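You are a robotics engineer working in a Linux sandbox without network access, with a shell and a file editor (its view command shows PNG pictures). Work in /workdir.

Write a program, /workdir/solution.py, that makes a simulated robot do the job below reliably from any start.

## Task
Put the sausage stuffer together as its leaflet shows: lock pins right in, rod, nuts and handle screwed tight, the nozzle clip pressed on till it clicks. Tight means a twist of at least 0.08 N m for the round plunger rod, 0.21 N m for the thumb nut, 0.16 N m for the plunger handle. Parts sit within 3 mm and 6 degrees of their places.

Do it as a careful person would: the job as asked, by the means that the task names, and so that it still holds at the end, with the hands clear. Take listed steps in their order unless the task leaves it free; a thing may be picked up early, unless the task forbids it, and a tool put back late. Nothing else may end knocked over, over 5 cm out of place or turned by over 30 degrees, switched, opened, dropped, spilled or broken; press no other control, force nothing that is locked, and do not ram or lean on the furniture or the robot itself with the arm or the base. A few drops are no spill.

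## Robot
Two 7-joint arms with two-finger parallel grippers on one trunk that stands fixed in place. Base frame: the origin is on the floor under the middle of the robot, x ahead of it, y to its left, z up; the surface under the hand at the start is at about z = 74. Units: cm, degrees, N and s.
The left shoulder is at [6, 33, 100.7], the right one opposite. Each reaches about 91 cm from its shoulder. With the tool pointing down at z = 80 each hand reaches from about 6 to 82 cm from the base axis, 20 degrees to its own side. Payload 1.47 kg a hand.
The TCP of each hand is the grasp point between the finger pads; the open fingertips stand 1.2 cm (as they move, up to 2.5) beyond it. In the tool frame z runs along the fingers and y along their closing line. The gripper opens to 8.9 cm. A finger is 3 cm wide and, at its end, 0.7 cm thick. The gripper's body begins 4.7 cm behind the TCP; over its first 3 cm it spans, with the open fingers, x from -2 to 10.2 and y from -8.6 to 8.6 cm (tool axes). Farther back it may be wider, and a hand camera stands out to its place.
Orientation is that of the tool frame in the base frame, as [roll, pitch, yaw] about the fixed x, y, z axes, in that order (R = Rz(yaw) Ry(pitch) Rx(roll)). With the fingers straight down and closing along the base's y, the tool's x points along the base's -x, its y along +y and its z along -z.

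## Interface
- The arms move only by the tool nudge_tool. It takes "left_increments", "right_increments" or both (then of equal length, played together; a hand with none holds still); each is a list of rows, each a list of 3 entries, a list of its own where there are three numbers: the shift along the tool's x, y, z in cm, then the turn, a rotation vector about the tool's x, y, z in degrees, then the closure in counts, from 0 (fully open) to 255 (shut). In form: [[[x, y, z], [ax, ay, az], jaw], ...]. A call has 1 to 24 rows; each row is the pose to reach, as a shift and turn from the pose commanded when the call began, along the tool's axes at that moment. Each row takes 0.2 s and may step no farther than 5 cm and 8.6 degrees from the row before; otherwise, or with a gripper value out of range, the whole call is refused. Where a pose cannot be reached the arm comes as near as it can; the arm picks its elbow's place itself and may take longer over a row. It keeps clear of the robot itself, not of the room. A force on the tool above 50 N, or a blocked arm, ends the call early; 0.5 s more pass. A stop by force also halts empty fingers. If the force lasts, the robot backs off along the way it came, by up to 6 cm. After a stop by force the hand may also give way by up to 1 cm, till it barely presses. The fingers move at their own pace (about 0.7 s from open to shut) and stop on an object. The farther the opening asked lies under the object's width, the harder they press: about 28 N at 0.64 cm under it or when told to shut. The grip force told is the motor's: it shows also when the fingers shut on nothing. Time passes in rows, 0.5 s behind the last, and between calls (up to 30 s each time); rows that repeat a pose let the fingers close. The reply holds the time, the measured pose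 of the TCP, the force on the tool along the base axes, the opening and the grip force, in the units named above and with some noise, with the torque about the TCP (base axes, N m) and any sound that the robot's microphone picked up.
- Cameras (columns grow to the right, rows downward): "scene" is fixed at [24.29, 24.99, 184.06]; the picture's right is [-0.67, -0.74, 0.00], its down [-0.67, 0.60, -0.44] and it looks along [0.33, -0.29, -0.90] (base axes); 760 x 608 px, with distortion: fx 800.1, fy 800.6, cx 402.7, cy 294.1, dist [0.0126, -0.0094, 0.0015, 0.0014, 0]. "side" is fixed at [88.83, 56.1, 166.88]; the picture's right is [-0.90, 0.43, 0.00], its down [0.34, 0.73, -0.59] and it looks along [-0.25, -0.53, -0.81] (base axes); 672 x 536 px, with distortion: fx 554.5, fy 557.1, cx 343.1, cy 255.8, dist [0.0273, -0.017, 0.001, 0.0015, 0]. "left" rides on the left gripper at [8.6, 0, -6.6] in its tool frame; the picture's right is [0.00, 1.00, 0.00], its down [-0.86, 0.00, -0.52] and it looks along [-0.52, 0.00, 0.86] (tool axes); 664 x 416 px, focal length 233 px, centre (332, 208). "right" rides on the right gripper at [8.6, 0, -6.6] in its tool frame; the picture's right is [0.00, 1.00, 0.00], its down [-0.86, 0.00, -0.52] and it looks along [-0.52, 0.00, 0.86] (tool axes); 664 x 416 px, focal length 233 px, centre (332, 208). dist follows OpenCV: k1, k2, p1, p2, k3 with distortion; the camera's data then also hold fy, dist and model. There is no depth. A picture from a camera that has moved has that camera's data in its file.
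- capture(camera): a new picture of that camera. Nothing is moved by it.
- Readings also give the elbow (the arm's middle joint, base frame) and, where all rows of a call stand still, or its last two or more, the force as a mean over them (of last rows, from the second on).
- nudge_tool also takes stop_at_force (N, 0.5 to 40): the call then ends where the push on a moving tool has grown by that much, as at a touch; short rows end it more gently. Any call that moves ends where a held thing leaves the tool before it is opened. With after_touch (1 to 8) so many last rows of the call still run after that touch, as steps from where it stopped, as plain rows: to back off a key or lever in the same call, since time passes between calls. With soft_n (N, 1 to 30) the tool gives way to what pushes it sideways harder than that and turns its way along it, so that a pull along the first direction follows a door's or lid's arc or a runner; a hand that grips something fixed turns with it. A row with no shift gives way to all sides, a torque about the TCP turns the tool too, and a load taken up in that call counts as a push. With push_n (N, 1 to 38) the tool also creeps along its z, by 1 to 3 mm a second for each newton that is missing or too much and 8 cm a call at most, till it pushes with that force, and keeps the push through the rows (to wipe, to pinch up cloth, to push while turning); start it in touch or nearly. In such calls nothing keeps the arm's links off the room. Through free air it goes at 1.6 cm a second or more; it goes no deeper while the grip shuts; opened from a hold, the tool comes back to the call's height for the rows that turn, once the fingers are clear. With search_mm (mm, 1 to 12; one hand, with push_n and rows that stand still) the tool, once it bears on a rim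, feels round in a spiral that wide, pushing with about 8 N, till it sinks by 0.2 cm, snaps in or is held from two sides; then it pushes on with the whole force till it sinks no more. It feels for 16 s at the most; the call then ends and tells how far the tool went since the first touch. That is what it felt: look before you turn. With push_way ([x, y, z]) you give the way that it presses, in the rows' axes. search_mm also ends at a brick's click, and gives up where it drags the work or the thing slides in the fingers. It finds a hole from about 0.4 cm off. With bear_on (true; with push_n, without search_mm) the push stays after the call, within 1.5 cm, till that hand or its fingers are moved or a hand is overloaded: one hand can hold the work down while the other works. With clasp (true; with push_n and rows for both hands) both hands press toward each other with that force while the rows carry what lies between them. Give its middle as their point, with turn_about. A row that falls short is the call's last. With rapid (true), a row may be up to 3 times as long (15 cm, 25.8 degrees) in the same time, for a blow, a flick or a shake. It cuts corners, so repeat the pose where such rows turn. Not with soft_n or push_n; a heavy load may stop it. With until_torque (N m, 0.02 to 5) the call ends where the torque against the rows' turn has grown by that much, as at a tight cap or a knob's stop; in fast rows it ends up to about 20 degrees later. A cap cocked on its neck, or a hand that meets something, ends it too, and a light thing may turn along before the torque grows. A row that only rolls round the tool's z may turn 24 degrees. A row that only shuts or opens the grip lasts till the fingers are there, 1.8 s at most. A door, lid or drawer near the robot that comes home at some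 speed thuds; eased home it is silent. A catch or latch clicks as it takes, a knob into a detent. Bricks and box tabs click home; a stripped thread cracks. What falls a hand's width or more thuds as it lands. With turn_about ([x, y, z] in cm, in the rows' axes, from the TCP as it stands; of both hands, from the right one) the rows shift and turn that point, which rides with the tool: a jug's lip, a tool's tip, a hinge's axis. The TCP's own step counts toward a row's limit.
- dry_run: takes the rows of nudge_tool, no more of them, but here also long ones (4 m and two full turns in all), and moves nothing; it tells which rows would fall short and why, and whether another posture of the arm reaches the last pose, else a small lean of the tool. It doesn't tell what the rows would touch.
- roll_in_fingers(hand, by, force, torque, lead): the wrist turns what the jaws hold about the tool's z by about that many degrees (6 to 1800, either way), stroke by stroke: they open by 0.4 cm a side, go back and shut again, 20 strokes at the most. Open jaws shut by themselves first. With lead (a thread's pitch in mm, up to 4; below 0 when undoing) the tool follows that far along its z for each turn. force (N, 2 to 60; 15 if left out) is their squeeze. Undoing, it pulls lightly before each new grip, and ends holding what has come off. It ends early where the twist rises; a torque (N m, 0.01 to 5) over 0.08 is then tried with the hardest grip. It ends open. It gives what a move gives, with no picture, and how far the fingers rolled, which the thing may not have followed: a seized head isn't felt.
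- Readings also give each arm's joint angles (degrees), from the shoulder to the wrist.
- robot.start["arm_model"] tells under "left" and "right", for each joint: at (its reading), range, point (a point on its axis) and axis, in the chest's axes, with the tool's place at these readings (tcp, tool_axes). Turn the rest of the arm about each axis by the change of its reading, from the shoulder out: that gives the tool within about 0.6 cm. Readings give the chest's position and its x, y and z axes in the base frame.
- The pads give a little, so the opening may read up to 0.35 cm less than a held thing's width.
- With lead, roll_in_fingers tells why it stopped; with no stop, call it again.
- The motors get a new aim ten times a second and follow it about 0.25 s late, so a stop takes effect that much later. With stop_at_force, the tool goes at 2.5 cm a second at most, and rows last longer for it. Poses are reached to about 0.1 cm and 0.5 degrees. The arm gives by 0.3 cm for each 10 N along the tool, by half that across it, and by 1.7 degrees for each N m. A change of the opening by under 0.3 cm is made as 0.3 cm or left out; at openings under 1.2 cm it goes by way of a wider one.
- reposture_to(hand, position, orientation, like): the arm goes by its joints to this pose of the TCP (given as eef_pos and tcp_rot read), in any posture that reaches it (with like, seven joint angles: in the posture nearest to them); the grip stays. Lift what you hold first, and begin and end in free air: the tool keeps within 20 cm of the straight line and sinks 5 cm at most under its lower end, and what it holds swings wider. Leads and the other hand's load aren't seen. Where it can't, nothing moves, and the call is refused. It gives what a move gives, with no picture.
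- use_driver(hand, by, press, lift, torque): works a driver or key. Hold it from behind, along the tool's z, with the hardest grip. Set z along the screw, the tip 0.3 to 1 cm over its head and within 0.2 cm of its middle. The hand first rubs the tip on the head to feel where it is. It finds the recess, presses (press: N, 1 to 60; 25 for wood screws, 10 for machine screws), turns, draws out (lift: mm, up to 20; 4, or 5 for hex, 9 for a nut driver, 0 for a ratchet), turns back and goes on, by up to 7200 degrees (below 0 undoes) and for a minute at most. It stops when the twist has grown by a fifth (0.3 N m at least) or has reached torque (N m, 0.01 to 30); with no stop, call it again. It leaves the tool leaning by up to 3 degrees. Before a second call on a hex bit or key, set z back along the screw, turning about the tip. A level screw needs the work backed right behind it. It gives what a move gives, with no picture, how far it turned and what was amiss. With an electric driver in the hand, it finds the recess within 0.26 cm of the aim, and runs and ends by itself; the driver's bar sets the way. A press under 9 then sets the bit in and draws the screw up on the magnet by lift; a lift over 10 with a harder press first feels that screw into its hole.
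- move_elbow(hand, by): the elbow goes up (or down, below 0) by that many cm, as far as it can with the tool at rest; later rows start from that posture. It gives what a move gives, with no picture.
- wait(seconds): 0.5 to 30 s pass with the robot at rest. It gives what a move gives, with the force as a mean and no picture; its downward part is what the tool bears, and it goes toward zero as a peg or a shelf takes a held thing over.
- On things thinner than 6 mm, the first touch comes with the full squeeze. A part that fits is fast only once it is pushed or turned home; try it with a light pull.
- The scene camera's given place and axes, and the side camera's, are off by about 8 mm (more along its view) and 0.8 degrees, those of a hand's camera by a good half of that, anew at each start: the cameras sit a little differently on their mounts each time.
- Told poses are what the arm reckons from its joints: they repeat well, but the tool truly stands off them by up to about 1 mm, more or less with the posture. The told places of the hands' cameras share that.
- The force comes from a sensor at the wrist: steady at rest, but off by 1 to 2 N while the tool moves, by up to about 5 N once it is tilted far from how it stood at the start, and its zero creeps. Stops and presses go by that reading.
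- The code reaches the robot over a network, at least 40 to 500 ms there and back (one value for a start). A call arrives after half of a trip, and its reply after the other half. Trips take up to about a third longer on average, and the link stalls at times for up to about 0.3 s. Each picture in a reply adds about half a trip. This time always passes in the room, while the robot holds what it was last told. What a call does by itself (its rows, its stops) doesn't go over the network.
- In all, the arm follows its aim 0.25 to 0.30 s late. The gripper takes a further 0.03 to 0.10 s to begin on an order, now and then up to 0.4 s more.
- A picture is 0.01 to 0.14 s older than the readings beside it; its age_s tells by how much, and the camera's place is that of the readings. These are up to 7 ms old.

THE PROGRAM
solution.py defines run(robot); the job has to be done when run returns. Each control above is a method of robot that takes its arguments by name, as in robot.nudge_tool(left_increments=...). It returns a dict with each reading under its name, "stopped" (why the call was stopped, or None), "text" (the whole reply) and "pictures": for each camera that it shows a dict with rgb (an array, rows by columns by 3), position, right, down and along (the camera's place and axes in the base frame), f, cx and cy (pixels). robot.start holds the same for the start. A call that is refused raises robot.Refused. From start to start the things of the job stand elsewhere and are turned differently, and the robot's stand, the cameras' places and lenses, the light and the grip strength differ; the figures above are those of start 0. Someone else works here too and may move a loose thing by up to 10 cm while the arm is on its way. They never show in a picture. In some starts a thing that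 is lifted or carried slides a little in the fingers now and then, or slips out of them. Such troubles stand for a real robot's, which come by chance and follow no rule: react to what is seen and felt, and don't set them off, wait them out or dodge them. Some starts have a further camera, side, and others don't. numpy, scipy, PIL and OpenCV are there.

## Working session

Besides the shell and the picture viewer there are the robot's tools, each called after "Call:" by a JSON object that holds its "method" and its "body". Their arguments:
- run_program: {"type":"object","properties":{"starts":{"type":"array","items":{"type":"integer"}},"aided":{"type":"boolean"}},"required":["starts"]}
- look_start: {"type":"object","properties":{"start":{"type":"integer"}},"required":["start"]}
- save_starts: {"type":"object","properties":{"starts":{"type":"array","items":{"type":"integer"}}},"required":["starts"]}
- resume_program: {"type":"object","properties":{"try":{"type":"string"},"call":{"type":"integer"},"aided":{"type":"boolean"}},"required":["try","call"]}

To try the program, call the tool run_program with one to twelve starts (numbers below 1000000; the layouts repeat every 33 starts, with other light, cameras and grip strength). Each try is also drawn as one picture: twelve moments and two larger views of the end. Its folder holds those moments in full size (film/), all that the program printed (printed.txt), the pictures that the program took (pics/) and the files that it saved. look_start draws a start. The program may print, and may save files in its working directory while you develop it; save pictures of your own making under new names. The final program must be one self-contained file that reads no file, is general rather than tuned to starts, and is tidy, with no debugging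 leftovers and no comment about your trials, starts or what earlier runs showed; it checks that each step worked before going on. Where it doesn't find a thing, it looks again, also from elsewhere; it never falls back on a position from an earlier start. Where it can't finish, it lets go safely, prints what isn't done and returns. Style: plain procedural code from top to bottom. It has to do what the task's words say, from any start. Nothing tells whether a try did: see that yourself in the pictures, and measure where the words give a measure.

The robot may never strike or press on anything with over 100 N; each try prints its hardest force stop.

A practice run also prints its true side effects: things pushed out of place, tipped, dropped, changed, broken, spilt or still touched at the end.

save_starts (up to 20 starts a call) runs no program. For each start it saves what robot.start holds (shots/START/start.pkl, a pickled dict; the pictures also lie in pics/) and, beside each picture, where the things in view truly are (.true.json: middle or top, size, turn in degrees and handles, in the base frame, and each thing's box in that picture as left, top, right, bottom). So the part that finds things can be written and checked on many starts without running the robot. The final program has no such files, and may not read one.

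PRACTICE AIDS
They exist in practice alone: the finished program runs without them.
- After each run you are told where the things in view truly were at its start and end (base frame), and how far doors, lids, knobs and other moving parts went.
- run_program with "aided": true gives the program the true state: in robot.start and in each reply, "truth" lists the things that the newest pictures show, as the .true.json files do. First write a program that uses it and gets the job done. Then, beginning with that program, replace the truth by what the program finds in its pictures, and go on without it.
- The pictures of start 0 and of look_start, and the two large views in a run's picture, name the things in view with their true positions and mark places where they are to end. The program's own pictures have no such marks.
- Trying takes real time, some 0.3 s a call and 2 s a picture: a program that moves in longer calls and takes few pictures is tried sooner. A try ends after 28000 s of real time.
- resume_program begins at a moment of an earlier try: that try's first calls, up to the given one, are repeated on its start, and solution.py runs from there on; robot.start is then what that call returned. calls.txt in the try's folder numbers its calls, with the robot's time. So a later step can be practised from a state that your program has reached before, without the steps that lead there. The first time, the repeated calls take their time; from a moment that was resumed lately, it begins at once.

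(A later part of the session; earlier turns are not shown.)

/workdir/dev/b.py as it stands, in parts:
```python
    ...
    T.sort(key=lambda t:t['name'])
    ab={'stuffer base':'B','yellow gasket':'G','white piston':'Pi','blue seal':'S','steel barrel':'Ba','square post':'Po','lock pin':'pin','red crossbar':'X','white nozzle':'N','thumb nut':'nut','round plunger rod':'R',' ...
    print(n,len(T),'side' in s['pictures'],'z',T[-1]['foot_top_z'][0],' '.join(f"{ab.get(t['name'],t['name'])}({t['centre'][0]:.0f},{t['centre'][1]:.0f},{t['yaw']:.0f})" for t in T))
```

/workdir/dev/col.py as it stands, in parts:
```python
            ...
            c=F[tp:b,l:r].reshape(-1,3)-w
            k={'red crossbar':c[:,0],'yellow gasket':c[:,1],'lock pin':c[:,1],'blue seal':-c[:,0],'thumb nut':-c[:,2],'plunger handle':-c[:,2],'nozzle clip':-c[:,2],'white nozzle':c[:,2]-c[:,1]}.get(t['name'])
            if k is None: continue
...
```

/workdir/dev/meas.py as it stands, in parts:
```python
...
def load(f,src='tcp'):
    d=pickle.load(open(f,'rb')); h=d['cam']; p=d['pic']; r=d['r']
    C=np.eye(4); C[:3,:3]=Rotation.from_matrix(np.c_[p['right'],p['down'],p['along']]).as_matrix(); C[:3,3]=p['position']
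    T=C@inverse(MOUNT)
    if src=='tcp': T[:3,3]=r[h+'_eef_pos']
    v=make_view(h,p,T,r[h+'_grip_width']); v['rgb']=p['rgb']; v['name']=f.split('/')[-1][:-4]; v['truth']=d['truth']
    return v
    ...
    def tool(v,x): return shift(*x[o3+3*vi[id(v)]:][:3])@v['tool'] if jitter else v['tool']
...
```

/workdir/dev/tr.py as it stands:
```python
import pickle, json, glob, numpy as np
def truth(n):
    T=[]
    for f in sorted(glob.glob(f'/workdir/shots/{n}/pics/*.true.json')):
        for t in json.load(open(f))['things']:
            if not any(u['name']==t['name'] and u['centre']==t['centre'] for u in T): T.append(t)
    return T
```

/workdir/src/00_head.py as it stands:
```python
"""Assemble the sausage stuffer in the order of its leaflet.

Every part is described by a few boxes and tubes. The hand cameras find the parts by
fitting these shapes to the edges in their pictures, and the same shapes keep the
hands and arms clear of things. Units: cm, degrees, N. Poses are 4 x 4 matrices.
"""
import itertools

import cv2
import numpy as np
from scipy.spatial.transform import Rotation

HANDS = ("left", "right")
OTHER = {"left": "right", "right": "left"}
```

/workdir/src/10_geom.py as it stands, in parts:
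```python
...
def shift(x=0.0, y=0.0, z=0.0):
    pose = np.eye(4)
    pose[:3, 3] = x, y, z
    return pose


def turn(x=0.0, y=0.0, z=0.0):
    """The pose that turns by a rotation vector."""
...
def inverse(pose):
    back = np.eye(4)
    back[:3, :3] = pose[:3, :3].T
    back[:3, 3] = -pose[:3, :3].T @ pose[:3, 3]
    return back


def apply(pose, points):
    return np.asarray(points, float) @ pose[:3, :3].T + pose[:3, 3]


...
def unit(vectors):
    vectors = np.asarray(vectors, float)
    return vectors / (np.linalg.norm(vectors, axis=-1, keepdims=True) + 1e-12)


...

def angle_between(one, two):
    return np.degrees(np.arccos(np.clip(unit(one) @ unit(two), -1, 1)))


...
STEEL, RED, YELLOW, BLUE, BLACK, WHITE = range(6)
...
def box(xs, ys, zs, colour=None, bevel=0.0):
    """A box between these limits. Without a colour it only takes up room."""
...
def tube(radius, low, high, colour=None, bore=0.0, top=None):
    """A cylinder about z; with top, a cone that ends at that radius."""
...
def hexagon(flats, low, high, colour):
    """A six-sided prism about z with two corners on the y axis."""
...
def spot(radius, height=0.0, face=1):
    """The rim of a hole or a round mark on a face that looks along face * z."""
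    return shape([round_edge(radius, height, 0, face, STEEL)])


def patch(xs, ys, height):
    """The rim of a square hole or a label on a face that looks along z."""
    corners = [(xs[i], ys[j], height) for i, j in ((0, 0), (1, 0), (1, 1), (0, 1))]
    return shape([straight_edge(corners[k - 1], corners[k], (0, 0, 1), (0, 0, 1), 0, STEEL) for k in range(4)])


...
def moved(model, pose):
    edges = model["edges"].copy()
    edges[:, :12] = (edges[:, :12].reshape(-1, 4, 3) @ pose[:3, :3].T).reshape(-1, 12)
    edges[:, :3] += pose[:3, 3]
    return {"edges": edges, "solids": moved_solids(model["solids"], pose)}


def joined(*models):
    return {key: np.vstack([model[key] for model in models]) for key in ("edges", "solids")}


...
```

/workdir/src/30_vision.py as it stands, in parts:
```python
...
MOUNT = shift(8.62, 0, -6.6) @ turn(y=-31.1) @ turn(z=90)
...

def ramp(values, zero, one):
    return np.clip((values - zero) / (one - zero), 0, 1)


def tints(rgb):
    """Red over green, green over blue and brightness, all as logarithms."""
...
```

View /workdir/tmp/b.png

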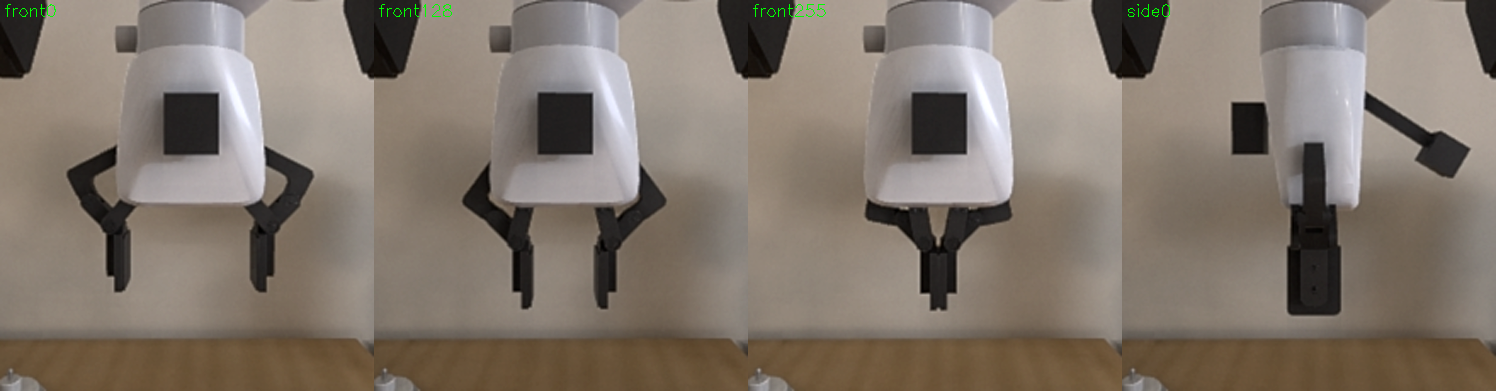

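View /workdir/tmp/a.png

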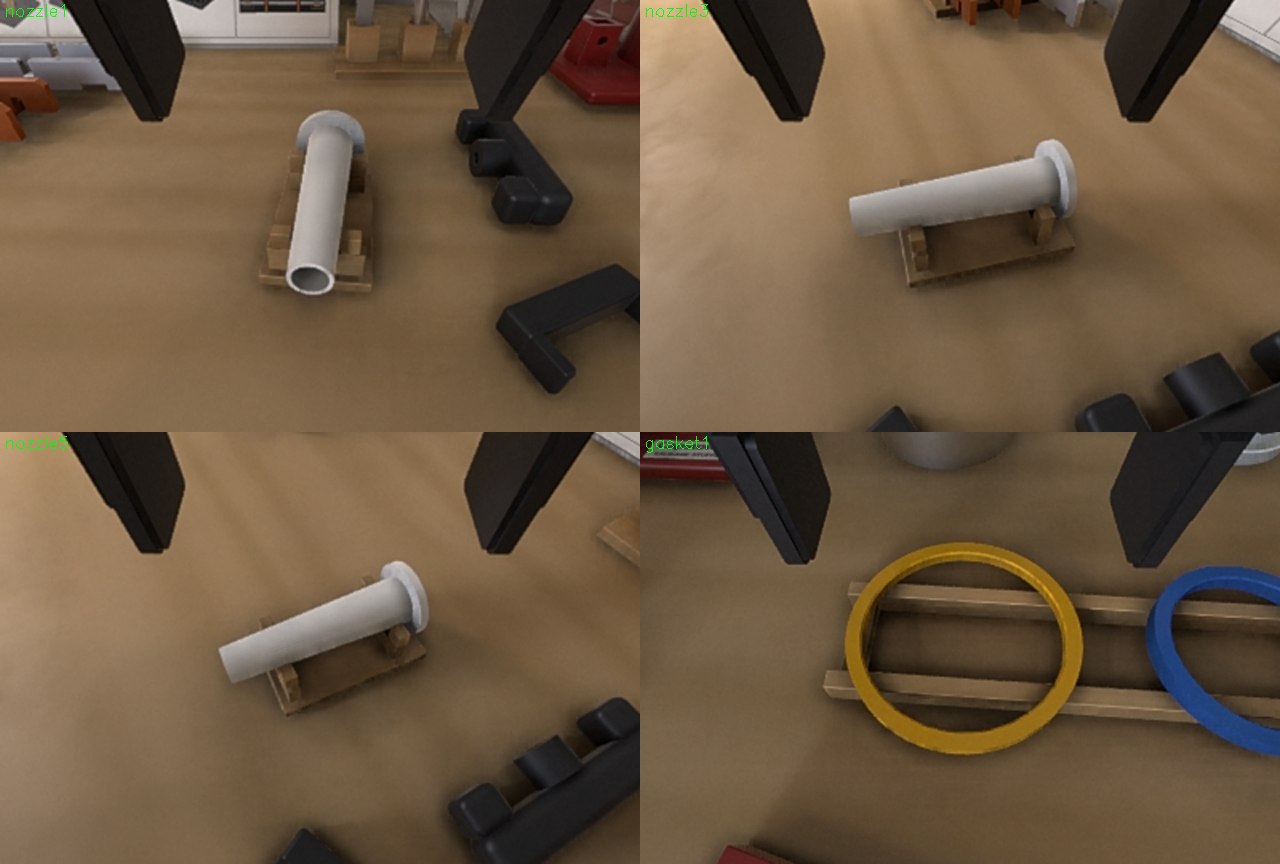

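```bash
cd /workdir; cat > src/20_parts.py <<'EOF'


# ---------------------------------------------------------------- the kit
# Each part's axes lie as the base's do once it is fitted: z up, x away from the nozzle.

BENCH = 74.0
FORWARD, BACKWARD = turn(y=90), turn(y=-90)
SIDES = (1, -1)


def both_sides(model):
    return joined(model, moved(model, turn(z=180)))


def base_shape():
    pieces = [box((-6.6, 6.6), (-10.8, 10.8), (0.24, 1.5), RED, 0.55), box((-6.6, 6.6), (-10.8, 10.8), (0, 1.0)),
              tube(4.7, 1.5, 6.0, RED), tube(4.0, 6.0, 7.17, STEEL), tube(4.0, 7.17, 7.4), spot(3.8, 7.4), spot(1.07, 7.4),
              patch((-6.1, -4.46), (-9.12, -4.08), 1.5), box((-5.0, -4.0), (-2.39, 2.39), (1.5, 5.7), RED),
              moved(spot(0.86, 5.0), shift(z=3.8) @ BACKWARD)]
    socket = joined(box((-1.2, 1.2), (-1.2, 1.2), (1.5, 4.8), RED), patch((-0.73, 0.73), (-0.73, 0.73), 4.8),
                    moved(spot(0.31, 1.2), shift(z=3.6) @ BACKWARD))
    for side in SIDES:
        pieces += [moved(socket, shift(y=8.2 * side)), box((-6.0, -5.52), (1.25 * side, 2.39 * side), (1.5, 5.7), RED),
                   box((-5.52, -5.0), (1.9 * side, 2.39 * side), (1.5, 5.7), RED)]
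    return joined(*pieces)


def rack_shape():
    cup = joined(box((-1.37, 1.37), (-1.37, 1.37), (0.8, 4.0), STEEL), patch((-0.84, 0.84), (-0.84, 0.84), 4.0))
    return joined(box((-3.44, 3.44), (-7.45, 7.45), (0, 0.8), STEEL), *(moved(cup, shift(y=y)) for y in (-5, 0, 5)))


SHAPES = {
    "base": base_shape(),
    "gasket": tube(4.72, 0, 0.58, YELLOW, bore=4.09),
    "piston": joined(tube(3.98, 0, 0.82, WHITE), tube(3.28, 0.82, 1.8, WHITE), tube(1.2, 1.8, 3.27, WHITE), tube(0.25, 3.27, 4.6, STEEL)),
    "seal": tube(4.0, 0, 0.78, BLUE, bore=3.33),
    "rod": joined(tube(0.7, 0, 11.4, STEEL), tube(0.25, 11.4, 12.7, STEEL)),
    "barrel": tube(4.35, 0, 10.0, STEEL, bore=4.07),
    "post": joined(box((-0.7, 0.7), (-0.7, 0.7), (0, 16.45), STEEL), tube(0.37, 16.45, 19.05, STEEL)),
    "pin": moved(joined(hexagon(1.63, 0, 2.0, YELLOW), tube(0.2, 2.0, 5.0, STEEL)), FORWARD),
    "crossbar": joined(box((-1.6, 1.6), (-9.8, 9.8), (0, 1.38), RED, 0.06), spot(0.8, 1.38),
                       both_sides(moved(spot(0.5, 1.38), shift(y=8.2)))),
    "nut": joined(tube(1.47, 0.55, 1.77, BLACK), tube(0.94, 0, 0.55, BLACK), spot(0.41, 1.77), spot(0.41, 0, -1)),
    "handle": joined(box((-1.02, 1.02), (-4.75, 4.75), (1.42, 3.14), BLACK, 0.4), tube(1.08, 0, 1.42, BLACK), spot(0.31, 0, -1),
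                     both_sides(box((-1.0, 1.0), (2.93, 4.75), (0, 1.42), BLACK, 0.48))),
    "nozzle": moved(joined(tube(1.8, 0, 0.42, WHITE), tube(1.18, 0.42, 9.22, WHITE, top=0.835), spot(0.65, 9.22)), BACKWARD),
    "clip": joined(box((-0.6, 0.6), (-2.95, 2.95), (0, 1.4), BLACK, 0.1), both_sides(box((-0.7, 0.7), (2.45, 2.95), (-1.37, 0), BLACK, 0.1))),
    "rack": rack_shape(),
    "rails": both_sides(box((1.3, 2.1), (-11.0, 11.0), (0, 1.2))),
    "cradle": joined(box((-7.7, 0.3), (-2.0, 2.0), (0, 0.6)), *(box((x - 0.4, x + 0.4), (-1.8, 1.8), (0, 2.6)) for x in (-1.1, -6.9))),
}

SEATS = {
    "gasket": shift(z=6.0), "piston": shift(z=7.4), "seal": shift(z=8.22), "rod": shift(z=10.67), "barrel": shift(z=6.58),
    "post 1": shift(0, 8.2, 1.5), "post 2": shift(0, -8.2, 1.5), "pin 1": shift(-3.2, 8.2, 3.6), "pin 2": shift(-3.2, -8.2, 3.6),
    "crossbar": shift(z=17.95), "nut 1": shift(0, 8.2, 19.33), "nut 2": shift(0, -8.2, 19.33), "handle": shift(z=22.07),
    "nozzle": shift(-5.05, 0, 3.8), "clip": shift(-5.35, 0, 5.7),
}

ROUND = [turn(z=angle) for angle in range(0, 360, 15)]
TWO_WAYS = [np.eye(4), turn(z=180)]
SYMMETRIES = {"gasket": ROUND, "piston": ROUND, "seal": ROUND, "rod": ROUND, "barrel": ROUND, "nut": ROUND, "base": ROUND,
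              "post": TWO_WAYS, "crossbar": TWO_WAYS, "handle": TWO_WAYS, "clip": TWO_WAYS,
              "pin": [turn(x=angle) for angle in range(0, 360, 60)], "nozzle": [turn(x=angle) for angle in range(0, 360, 30)]}


def kind_of(name):
    return name.split()[0]


def shape_of(name):
    return SHAPES[kind_of(name)]
EOF
cat > src/25_arm.py <<'EOF'


# ---------------------------------------------------------------- the arms

SHOULDERS = {"left": np.array([6.0, 33.0, 100.7]), "right": np.array([6.0, -33.0, 100.7])}
SIGNS = {"left": np.array([-1, 1, -1, 1, -1, 1, -1]), "right": np.ones(7)}
LOWEST, HIGHEST = np.array([-175, -116, -175, -3, -175, -95, -175]), np.array([175, 118, 175, 181, 175, 178, 175])
UPPER_ARM, FOREARM, WRIST, FLANGE = np.array([(5.25, 0, 29.3), (-7.75, 0, 34.25), (-7.6, 0, 9.7), (0, 0, 14.97)])
WIDEST = 8.88
DOWN = turn(y=180)


def about_y(angles):
    return Rotation.from_rotvec(np.outer(angles, (0, 1, 0)), degrees=True).as_matrix()


def about_z(angles):
    return Rotation.from_rotvec(np.outer(angles, (0, 0, 1)), degrees=True).as_matrix()


def forward(hand, postures):
    """For rows of joint angles: the tool's poses, the elbows and the wrists."""
    q = (np.atleast_2d(postures) * SIGNS[hand]).T
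    axes = about_z(q[0]) @ about_y(q[1]) @ about_z(q[2])
    elbows = SHOULDERS[hand] + axes @ UPPER_ARM
    axes = axes @ about_y(q[3])
    wrists = elbows + axes @ FOREARM
    axes = axes @ about_z(q[4]) @ about_y(q[5])
    tools = np.tile(np.eye(4), (len(axes), 1, 1))
    tools[:, :3, 3], tools[:, :3, :3] = wrists + axes @ (WRIST + FLANGE), axes @ about_z(q[6] + 180)
    return tools, elbows, wrists


def spare_reach(hand, tool):
    """How much farther the arm could stretch at this pose of the tool."""
    x, y, z = apply(inverse(tool), SHOULDERS[hand])
    return np.linalg.norm(UPPER_ARM) + np.linalg.norm(FOREARM) - np.hypot(z + WRIST[2] + FLANGE[2], np.hypot(x, y) + WRIST[0])


def postures_for(hand, tool):
    """Rows of joint angles that give this pose, one set for each angle of the last joint."""
    last = np.tile(np.arange(-172.0, 173, 2), 2)
    branch = np.repeat((1, -1), len(last) // 2)
    palm = tool[:3, :3] @ about_z(180 - last)
    wrist = tool[:3, 3] - SHOULDERS[hand] - palm @ (WRIST + FLANGE)
    upper, fore = np.linalg.norm(UPPER_ARM), np.linalg.norm(FOREARM)
    cosine = ((wrist ** 2).sum(1) - upper ** 2 - fore ** 2) / (2 * upper * fore)
    bend = np.degrees(np.arccos(np.clip(cosine, -1, 1))) + angle_between(UPPER_ARM, FOREARM)
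    local = about_y(-bend) @ UPPER_ARM + FOREARM
    hinge = palm[:, :, 1]
    level = wrist - hinge * (wrist * hinge).sum(1, keepdims=True)
    along = local[:, 2] / np.linalg.norm(level, axis=1)
    fine = (abs(cosine) < 1) & (abs(along) < 1)
    if not fine.any():
        return np.zeros((0, 7))
    last, branch, palm, wrist, bend, local, hinge, level, along = (
        values[fine] for values in (last, branch, palm, wrist, bend, local, hinge, level, along))
    z = along[:, None] * unit(level) + (branch * np.sqrt(1 - along ** 2))[:, None] * np.cross(hinge, unit(level))
    x = (wrist - local[:, 2:] * z) / local[:, :1]
    elbow = np.stack([x, np.cross(z, x), z], axis=2)
    top, end = elbow @ about_y(-bend), elbow.transpose(0, 2, 1) @ palm
    rest = np.c_[bend, np.degrees([np.arctan2(-end[:, 0, 1], end[:, 1, 1]), np.arctan2(-end[:, 2, 0], end[:, 2, 2])]).T, last]
    rows = np.vstack([np.c_[np.degrees([np.arctan2(s * top[:, 1, 2], s * top[:, 0, 2]), s * np.arccos(np.clip(top[:, 2, 2], -1, 1)),
                                        np.arctan2(s * top[:, 2, 1], -s * top[:, 2, 0])]).T, rest] for s in SIDES]) * SIGNS[hand]
    return rows[((rows > LOWEST + 3) & (rows < HIGHEST - 3)).all(1)]


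def strain(hand, postures):
    """How awkward postures are: twisted, near a joint's stop or nearly straight."""
    margin = np.minimum(postures - LOWEST, HIGHEST - postures)
    twist = (postures[:, 2] / 45) ** 2 + (postures[:, 0] / 110) ** 2 + (postures[:, 4] / 110) ** 2
    return twist + 2 * (ramp(margin, 30, 5) ** 2).sum(1) + 3 * ramp(postures[:, 3], 60, 25) ** 2


def fingertip(width):
    """How far the fingertips stand beyond the TCP."""
    return np.sqrt(5.5 ** 2 - (width / 2 - 0.9) ** 2) - 3.0


def finger_shape(width):
    y, tip = width / 2, fingertip(width)
    return both_sides(joined(box((-1.5, 1.5), (y, y + 0.7), (tip - 4, tip)), box((-0.8, 0.8), (y + 0.6, y + 1.3), (tip - 4, tip - 0.9)),
                             box((-1.45, 1.45), (y, y + 2.0), (tip - 5.2, tip - 3.8)), box((-1.2, 1.2), (y - 0.2, y + 3.6), (tip - 7, tip - 5.1)),
                             box((-0.7, 0.7), (y + 2, y + 5.3), (tip - 8.6, tip - 6.2))))


HOUSING = joined(box((-2.5, 3.0), (-5.2, 5.2), (-8.2, -4.75)), box((-3.8, 3.6), (-5.2, 5.2), (-15, -8.2)),
                 box((-5.6, -3.2), (-1.7, 1.7), (-11.8, -8.2)), tube(4.6, -28, -15))
CAMERA = joined(box((7.1, 10.6), (-1.2, 1.2), (-9.9, -6.7)), box((3.5, 7.5), (-0.5, 0.5), (-12.6, -9.2)))


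def skin(model, step, margin=0.0):
    """Points on a shape's surface, each with the room that it needs."""
    points = []
    for solid in model["solids"]:
        xs, ys, zs = (np.linspace(-half, half, int(2 * half / step) + 2) for half in solid[12:15])
        if solid[15] < 99:
            grid = np.array([(solid[15] * np.cos(a), solid[15] * np.sin(a), z)
                             for a in np.linspace(0, 2 * np.pi, int(6 * solid[15] / step) + 4, endpoint=False) for z in zs])
        else:
            grid = np.array(list(itertools.product(xs, ys, zs)))
            grid = grid[(abs(grid) > solid[12:15] - 1e-6).any(1)]
        points.append(apply(inverse(solid[:12].reshape(3, 4)), grid))
    points = np.vstack(points)
    return np.c_[points, np.full(len(points), margin)]


HOUSING_SKIN = np.vstack([skin(HOUSING, 1.9, 0.6), skin(CAMERA, 1.3, 0.5)])


@functools.lru_cache(maxsize=None)
def hand_skin(width):
    return np.vstack([skin(finger_shape(width), 0.9), HOUSING_SKIN])


def placed(balls, pose):
    return np.c_[apply(pose, balls[:, :3]), balls[:, 3]]


def link_balls(elbow, wrist):
    """The elbow and the forearm as a row of balls."""
    share = np.linspace(0, 1, 9)[:, None]
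    return np.c_[elbow + share * (wrist - elbow), np.interp(share, (0, 0.4, 0.8, 1), (8.5, 7, 6, 6.5))]
EOF
python3 - <<'EOF'
import re
s=open('/workdir/src/00_head.py').read().replace('import itertools\n','import functools\nimport itertools\n'); open('/workdir/src/00_head.py','w').write(s)
s=open('/workdir/src/30_vision.py').read()
r='''def ramp(values, zero, one):
    return np.clip((values - zero) / (one - zero), 0, 1)


'''
s=s.replace(r,''); open('/workdir/src/30_vision.py','w').write(s)
s=open('/workdir/src/10_geom.py').read()
s=s.replace('def angle_between',r+'def angle_between'); open('/workdir/src/10_geom.py','w').write(s)
EOF
cat > dev/lib.py <<'EOF'
import sys,pickle,glob,json,time,os
sys.path.insert(0,'/workdir/dev')
for f in sorted(glob.glob('/workdir/src/*.py')): exec(compile(open(f).read(),f,'exec'))
np.set_printoptions(precision=2,suppress=True,linewidth=170)
EOF
cat > tmp/t1.py <<'EOF'
exec(open('/workdir/dev/lib.py').read())
for n in (0,1,2,3,7,20):
    s=pickle.load(open(f'shots/{n}/start.pkl','rb'))
    for h in HANDS:
        q=np.array(s[h+'_joint angles']); T,e,w=forward(h,q)
        R=Rotation.from_euler('xyz',s[h+'_tcp_rot'],degrees=True).as_matrix()
        t=time.time(); P=postures_for(h,T[0]); dt=time.time()-t
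        err=abs(forward(h,P)[0]-T[0]).max()
        p=s['pictures'][h]; C=np.eye(4); C[:3,:3]=Rotation.from_matrix(np.c_[p['right'],p['down'],p['along']]).as_matrix(); C[:3,3]=p['position']
        print(n,h,T[0,:3,3]-s[h+'_eef_pos'],abs(T[0,:3,:3]-R).max().round(4),e[0]-s[h+'_elbow'],len(P),round(dt*1000,1),'%.1e'%err,abs(P-q).max(1).min().round(1),s['chest position'],(C@inverse(MOUNT))[:3,3]-s[h+'_eef_pos'],P[strain(h,P).argmin()].round())
print(p['position'],p['right'],len(hand_skin(3.0)))
EOF
python3 tmp/t1.py
```

```text
0 left [-0.    0.02  0.04] 0.0002 [-0.02  0.    0.01] 211 0.7 1.3e-11 1.6 [0.01, 0.0, 100.71] [0.02 0.11 0.06] [  36.  -21.  -15.  128.   -6.   73. -156.]
0 right [ 0.02 -0.01  0.02] 0.0012 [0.04 0.06 0.05] 192 0.5 1.4e-11 1.1 [0.01, 0.0, 100.71] [0.02 0.04 0.04] [  37.  -22.  -15.  118.   -6.   83. -156.]
1 left [ 0.02 -0.    0.07] 0.0014 [ 0.04  0.02 -0.02] 200 0.5 1.4e-11 1.4 [-0.01, -0.02, 100.7] [-0.04  0.17  0.03] [  39.  -24.  -17.  119.   -7.   83. -156.]
1 right [-0.04 -0.06  0.01] 0.0011 [-0.02 -0.04  0.01] 190 0.4 1.6e-11 2.3 [-0.01, -0.02, 100.7] [-0.01  0.07  0.  ] [  32.  -17.   -9.  126.   -3.   71. -156.]
2 left [ 0.01 -0.04 -0.03] 0.0022 [ 0.05 -0.05  0.06] 223 0.5 1.3e-11 1.0 [0.0, 0.0, 100.7] [ 0.1  -0.01  0.01] [  38.  -28.   -7.  122.   -3.   86. -148.]
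2 right [ 0.04 -0.03  0.01] 0.0016 [-0.03 -0.05 -0.04] 194 0.4 1.6e-11 2.7 [0.0, 0.0, 100.7] [ 0.02 -0.01  0.03] [  32.  -18.  -10.  126.   -3.   71. -156.]
3 left [-0.02 -0.03  0.04] 0.0011 [-0.02 -0.02 -0.04] 167 0.4 1.7e-11 2.4 [0.01, -0.0, 100.71] [-0.05  0.09  0.03] [  30.  -18.    4.  117.    1.   81. -146.]
3 right [-0.02  0.    0.01] 0.0008 [-0.04 -0.01  0.03] 200 0.4 1.4e-11 0.9 [0.01, -0.0, 100.71] [0.   0.02 0.03] [  34.  -19.  -12.  128.   -4.   70. -156.]
7 left [ 0.01 -0.05  0.01] 0.0017 [0.02 0.04 0.05] 201 0.4 1.4e-11 1.4 [-0.0, -0.0, 100.69] [0.1  0.01 0.03] [  37.  -22.  -15.  121.   -6.   81. -156.]
7 right [ 0.03 -0.    0.05] 0.0011 [-0.07 -0.05 -0.05] 186 0.4 1.4e-11 3.1 [-0.0, -0.0, 100.69] [0.06 0.01 0.02] [  30.  -21.    3.  117.    1.   84. -148.]
20 left [ 0.02 -0.04  0.04] 0.0016 [ 0.01 -0.01  0.02] 150 0.4 4.2e-11 8.8 [-0.01, -0.0, 100.68] [0.11 0.07 0.03] [  36.   -7.   -6.  110.   -1.   77. -150.]
20 right [-0.04 -0.   -0.03] 0.0015 [-0.04 -0.03 -0.02] 183 0.4 1.8e-11 1.6 [-0.01, -0.0, 100.68] [0.04 0.07 0.04] [  38.  -16.  -13.  122.   -4.   74. -154.]
[ 34.22 -17.68 109.96] [0. 1. 0.] 1014
```

```bash
cd /workdir; cat > tmp/t2.py <<'EOF'
exec(open('/workdir/dev/lib.py').read())
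from tr import truth
tiles=[]
for n in (27,15,16,28,4,17):
    s=pickle.load(open(f'shots/{n}/start.pkl','rb'))
    p=s['pictures']['scene']
    im=cv2.convertScaleAbs(p['rgb'][:,:,::-1],alpha=1.5)
    im=cv2.resize(im,(520,416),interpolation=cv2.INTER_AREA)
    cv2.putText(im,str(n),(4,20),0,0.7,(0,255,0),2); tiles.append(im)
cv2.imwrite('tmp/a.png',np.vstack([np.hstack(tiles[:3]),np.hstack(tiles[3:])]))
for n in range(33):
    T=truth(n); g=lambda k:[t for t in T if t['name']==k]
    print(n,*[k.split()[-1]+str([tuple(int(round(x)) for x in t['centre'][:2])+((int(t['yaw']),) if k in('stuffer base','red crossbar') else ()) for t in g(k)]).replace(' ','')[1:-1] for k in ('stuffer base','white piston','steel barrel','yellow gasket','red crossbar','round plunger rod')])
EOF
python3 tmp/t2.py
```

```text
0 base(74,2,-81) piston(83,-36) barrel(72,-18) gasket(58,-21) crossbar(45,-16,-64) rod(73,24)
1 base(66,8,-98) piston(78,-31) barrel(74,-11) gasket(47,-8) crossbar(63,-22,97) rod(72,33)
2 base(70,8,-92) piston(69,-31) barrel(69,-13) gasket(53,-14) crossbar(41,-15,-107) rod(74,30)
3 base(69,-2,-91) piston(71,-43) barrel(73,-22) gasket(50,-20) crossbar(63,-26,-85) rod(72,22)
4 base(70,-4,-83) piston(69,-22) barrel(35,-10) gasket(52,-22) crossbar(68,-44,172) rod(74,20)
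5 base(66,8,-92) piston(74,-31) barrel(72,-12) gasket(54,-11) crossbar(37,-13,-114) rod(72,32)
6 base(69,2,-96) piston(76,-32) barrel(73,-16) gasket(53,-19) crossbar(64,-32,-91) rod(72,23)
7 base(70,6,-86) piston(78,-32) barrel(74,-15) gasket(50,-10) crossbar(61,-28,-90) rod(74,30)
8 base(65,-2,-88) piston(78,-36) barrel(72,-21) gasket(47,-22) crossbar(63,-27,-93) rod(73,20)
9 base(68,10,-93) piston(66,-33) barrel(81,-32) gasket(48,-10) crossbar(69,-15,-86) rod(72,32)
10 base(67,8,-93) piston(70,-34) barrel(72,-13) gasket(50,-15) crossbar(63,-16,-90) rod(67,29)
11 base(66,8,-90) piston(69,-27) barrel(66,-12) gasket(53,-13) crossbar(60,-37,13) rod(74,30)
12 base(68,8,-87) piston(77,-32) barrel(72,-16) gasket(52,-16) crossbar(62,-21,85) rod(70,29)
13 base(66,8,-92) piston(81,-23) barrel(73,-10) gasket(50,-8) crossbar(64,-28,98) rod(72,29)
14 base(72,9,-85) piston(74,-32) barrel(78,-15) gasket(54,-12) crossbar(68,-16,-88) rod(78,30)
15 base(68,10,-96) piston(90,-21) barrel(72,-14) gasket(44,-11) crossbar(63,-14,-85) rod(74,30)
16 base(72,7,-94) piston(88,-26) barrel(77,-13) gasket(56,-9) crossbar(67,-18,-87) rod(75,28)
17 base(68,2,-93) piston(85,-32) barrel(73,-17) gasket(47,-18) crossbar(65,-21,-91) rod(74,26)
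18 base(68,-3,-94) piston(74,-43) barrel(73,-26) gasket(55,-22) crossbar(64,-30,-88) rod(74,20)
19 base(65,7,-93) piston(74,-26) barrel(72,-13) gasket(53,-15) crossbar(64,-16,-90) rod(73,30)
20 base(69,3,-90) piston(81,-29) barrel(77,-18) gasket(59,-15) crossbar(69,-21,-91) rod(77,27)
21 base(68,9,-112) piston(63,-34) barrel(73,-10) gasket(50,-10) crossbar(64,-16,-90) rod(72,34)
22 base(70,8,-85) piston(72,-24) barrel(72,-11) gasket(53,-12) crossbar(63,-17,-89) rod(73,32)
23 base(67,-4,-89) piston(79,-39) barrel(72,-24) gasket(48,-23) crossbar(62,-28,-90) rod(72,24)
24 base(68,5,-91) piston(78,-32) barrel(71,-18) gasket(51,-17) crossbar(62,-25,90) rod(73,29)
25 base(67,8,-91) piston(76,-29) barrel(72,-15) gasket(52,-14) crossbar(63,-17,-91) rod(74,30)
26 base(65,7,-88) piston(81,-25) barrel(69,-13) gasket(56,-11) crossbar(61,-33,168) rod(72,34)
27 base(66,9,-98) piston(93,-21) barrel(73,-11) gasket(55,-14) crossbar(64,-14,-84) rod(73,33)
28 base(65,8,-88) piston(85,-32) barrel(71,-12) gasket(54,-11) crossbar(62,-25,91) rod(73,32)
29 base(68,7,-87) piston(71,-28) barrel(69,-16) gasket(54,-12) crossbar(50,-34,16) rod(73,28)
30 base(67,10,-96) piston(78,-35) barrel(73,-18) gasket(50,-13) crossbar(63,-15,-96) rod(73,35)
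31 base(66,8,-89) piston(71,-24) barrel(73,-13) gasket(53,-13) crossbar(62,-18,-88) rod(72,31)
32 base(67,2,-89) piston(79,-36) barrel(72,-20) gasket(54,-19) crossbar(64,-25,-92) rod(75,23)
```

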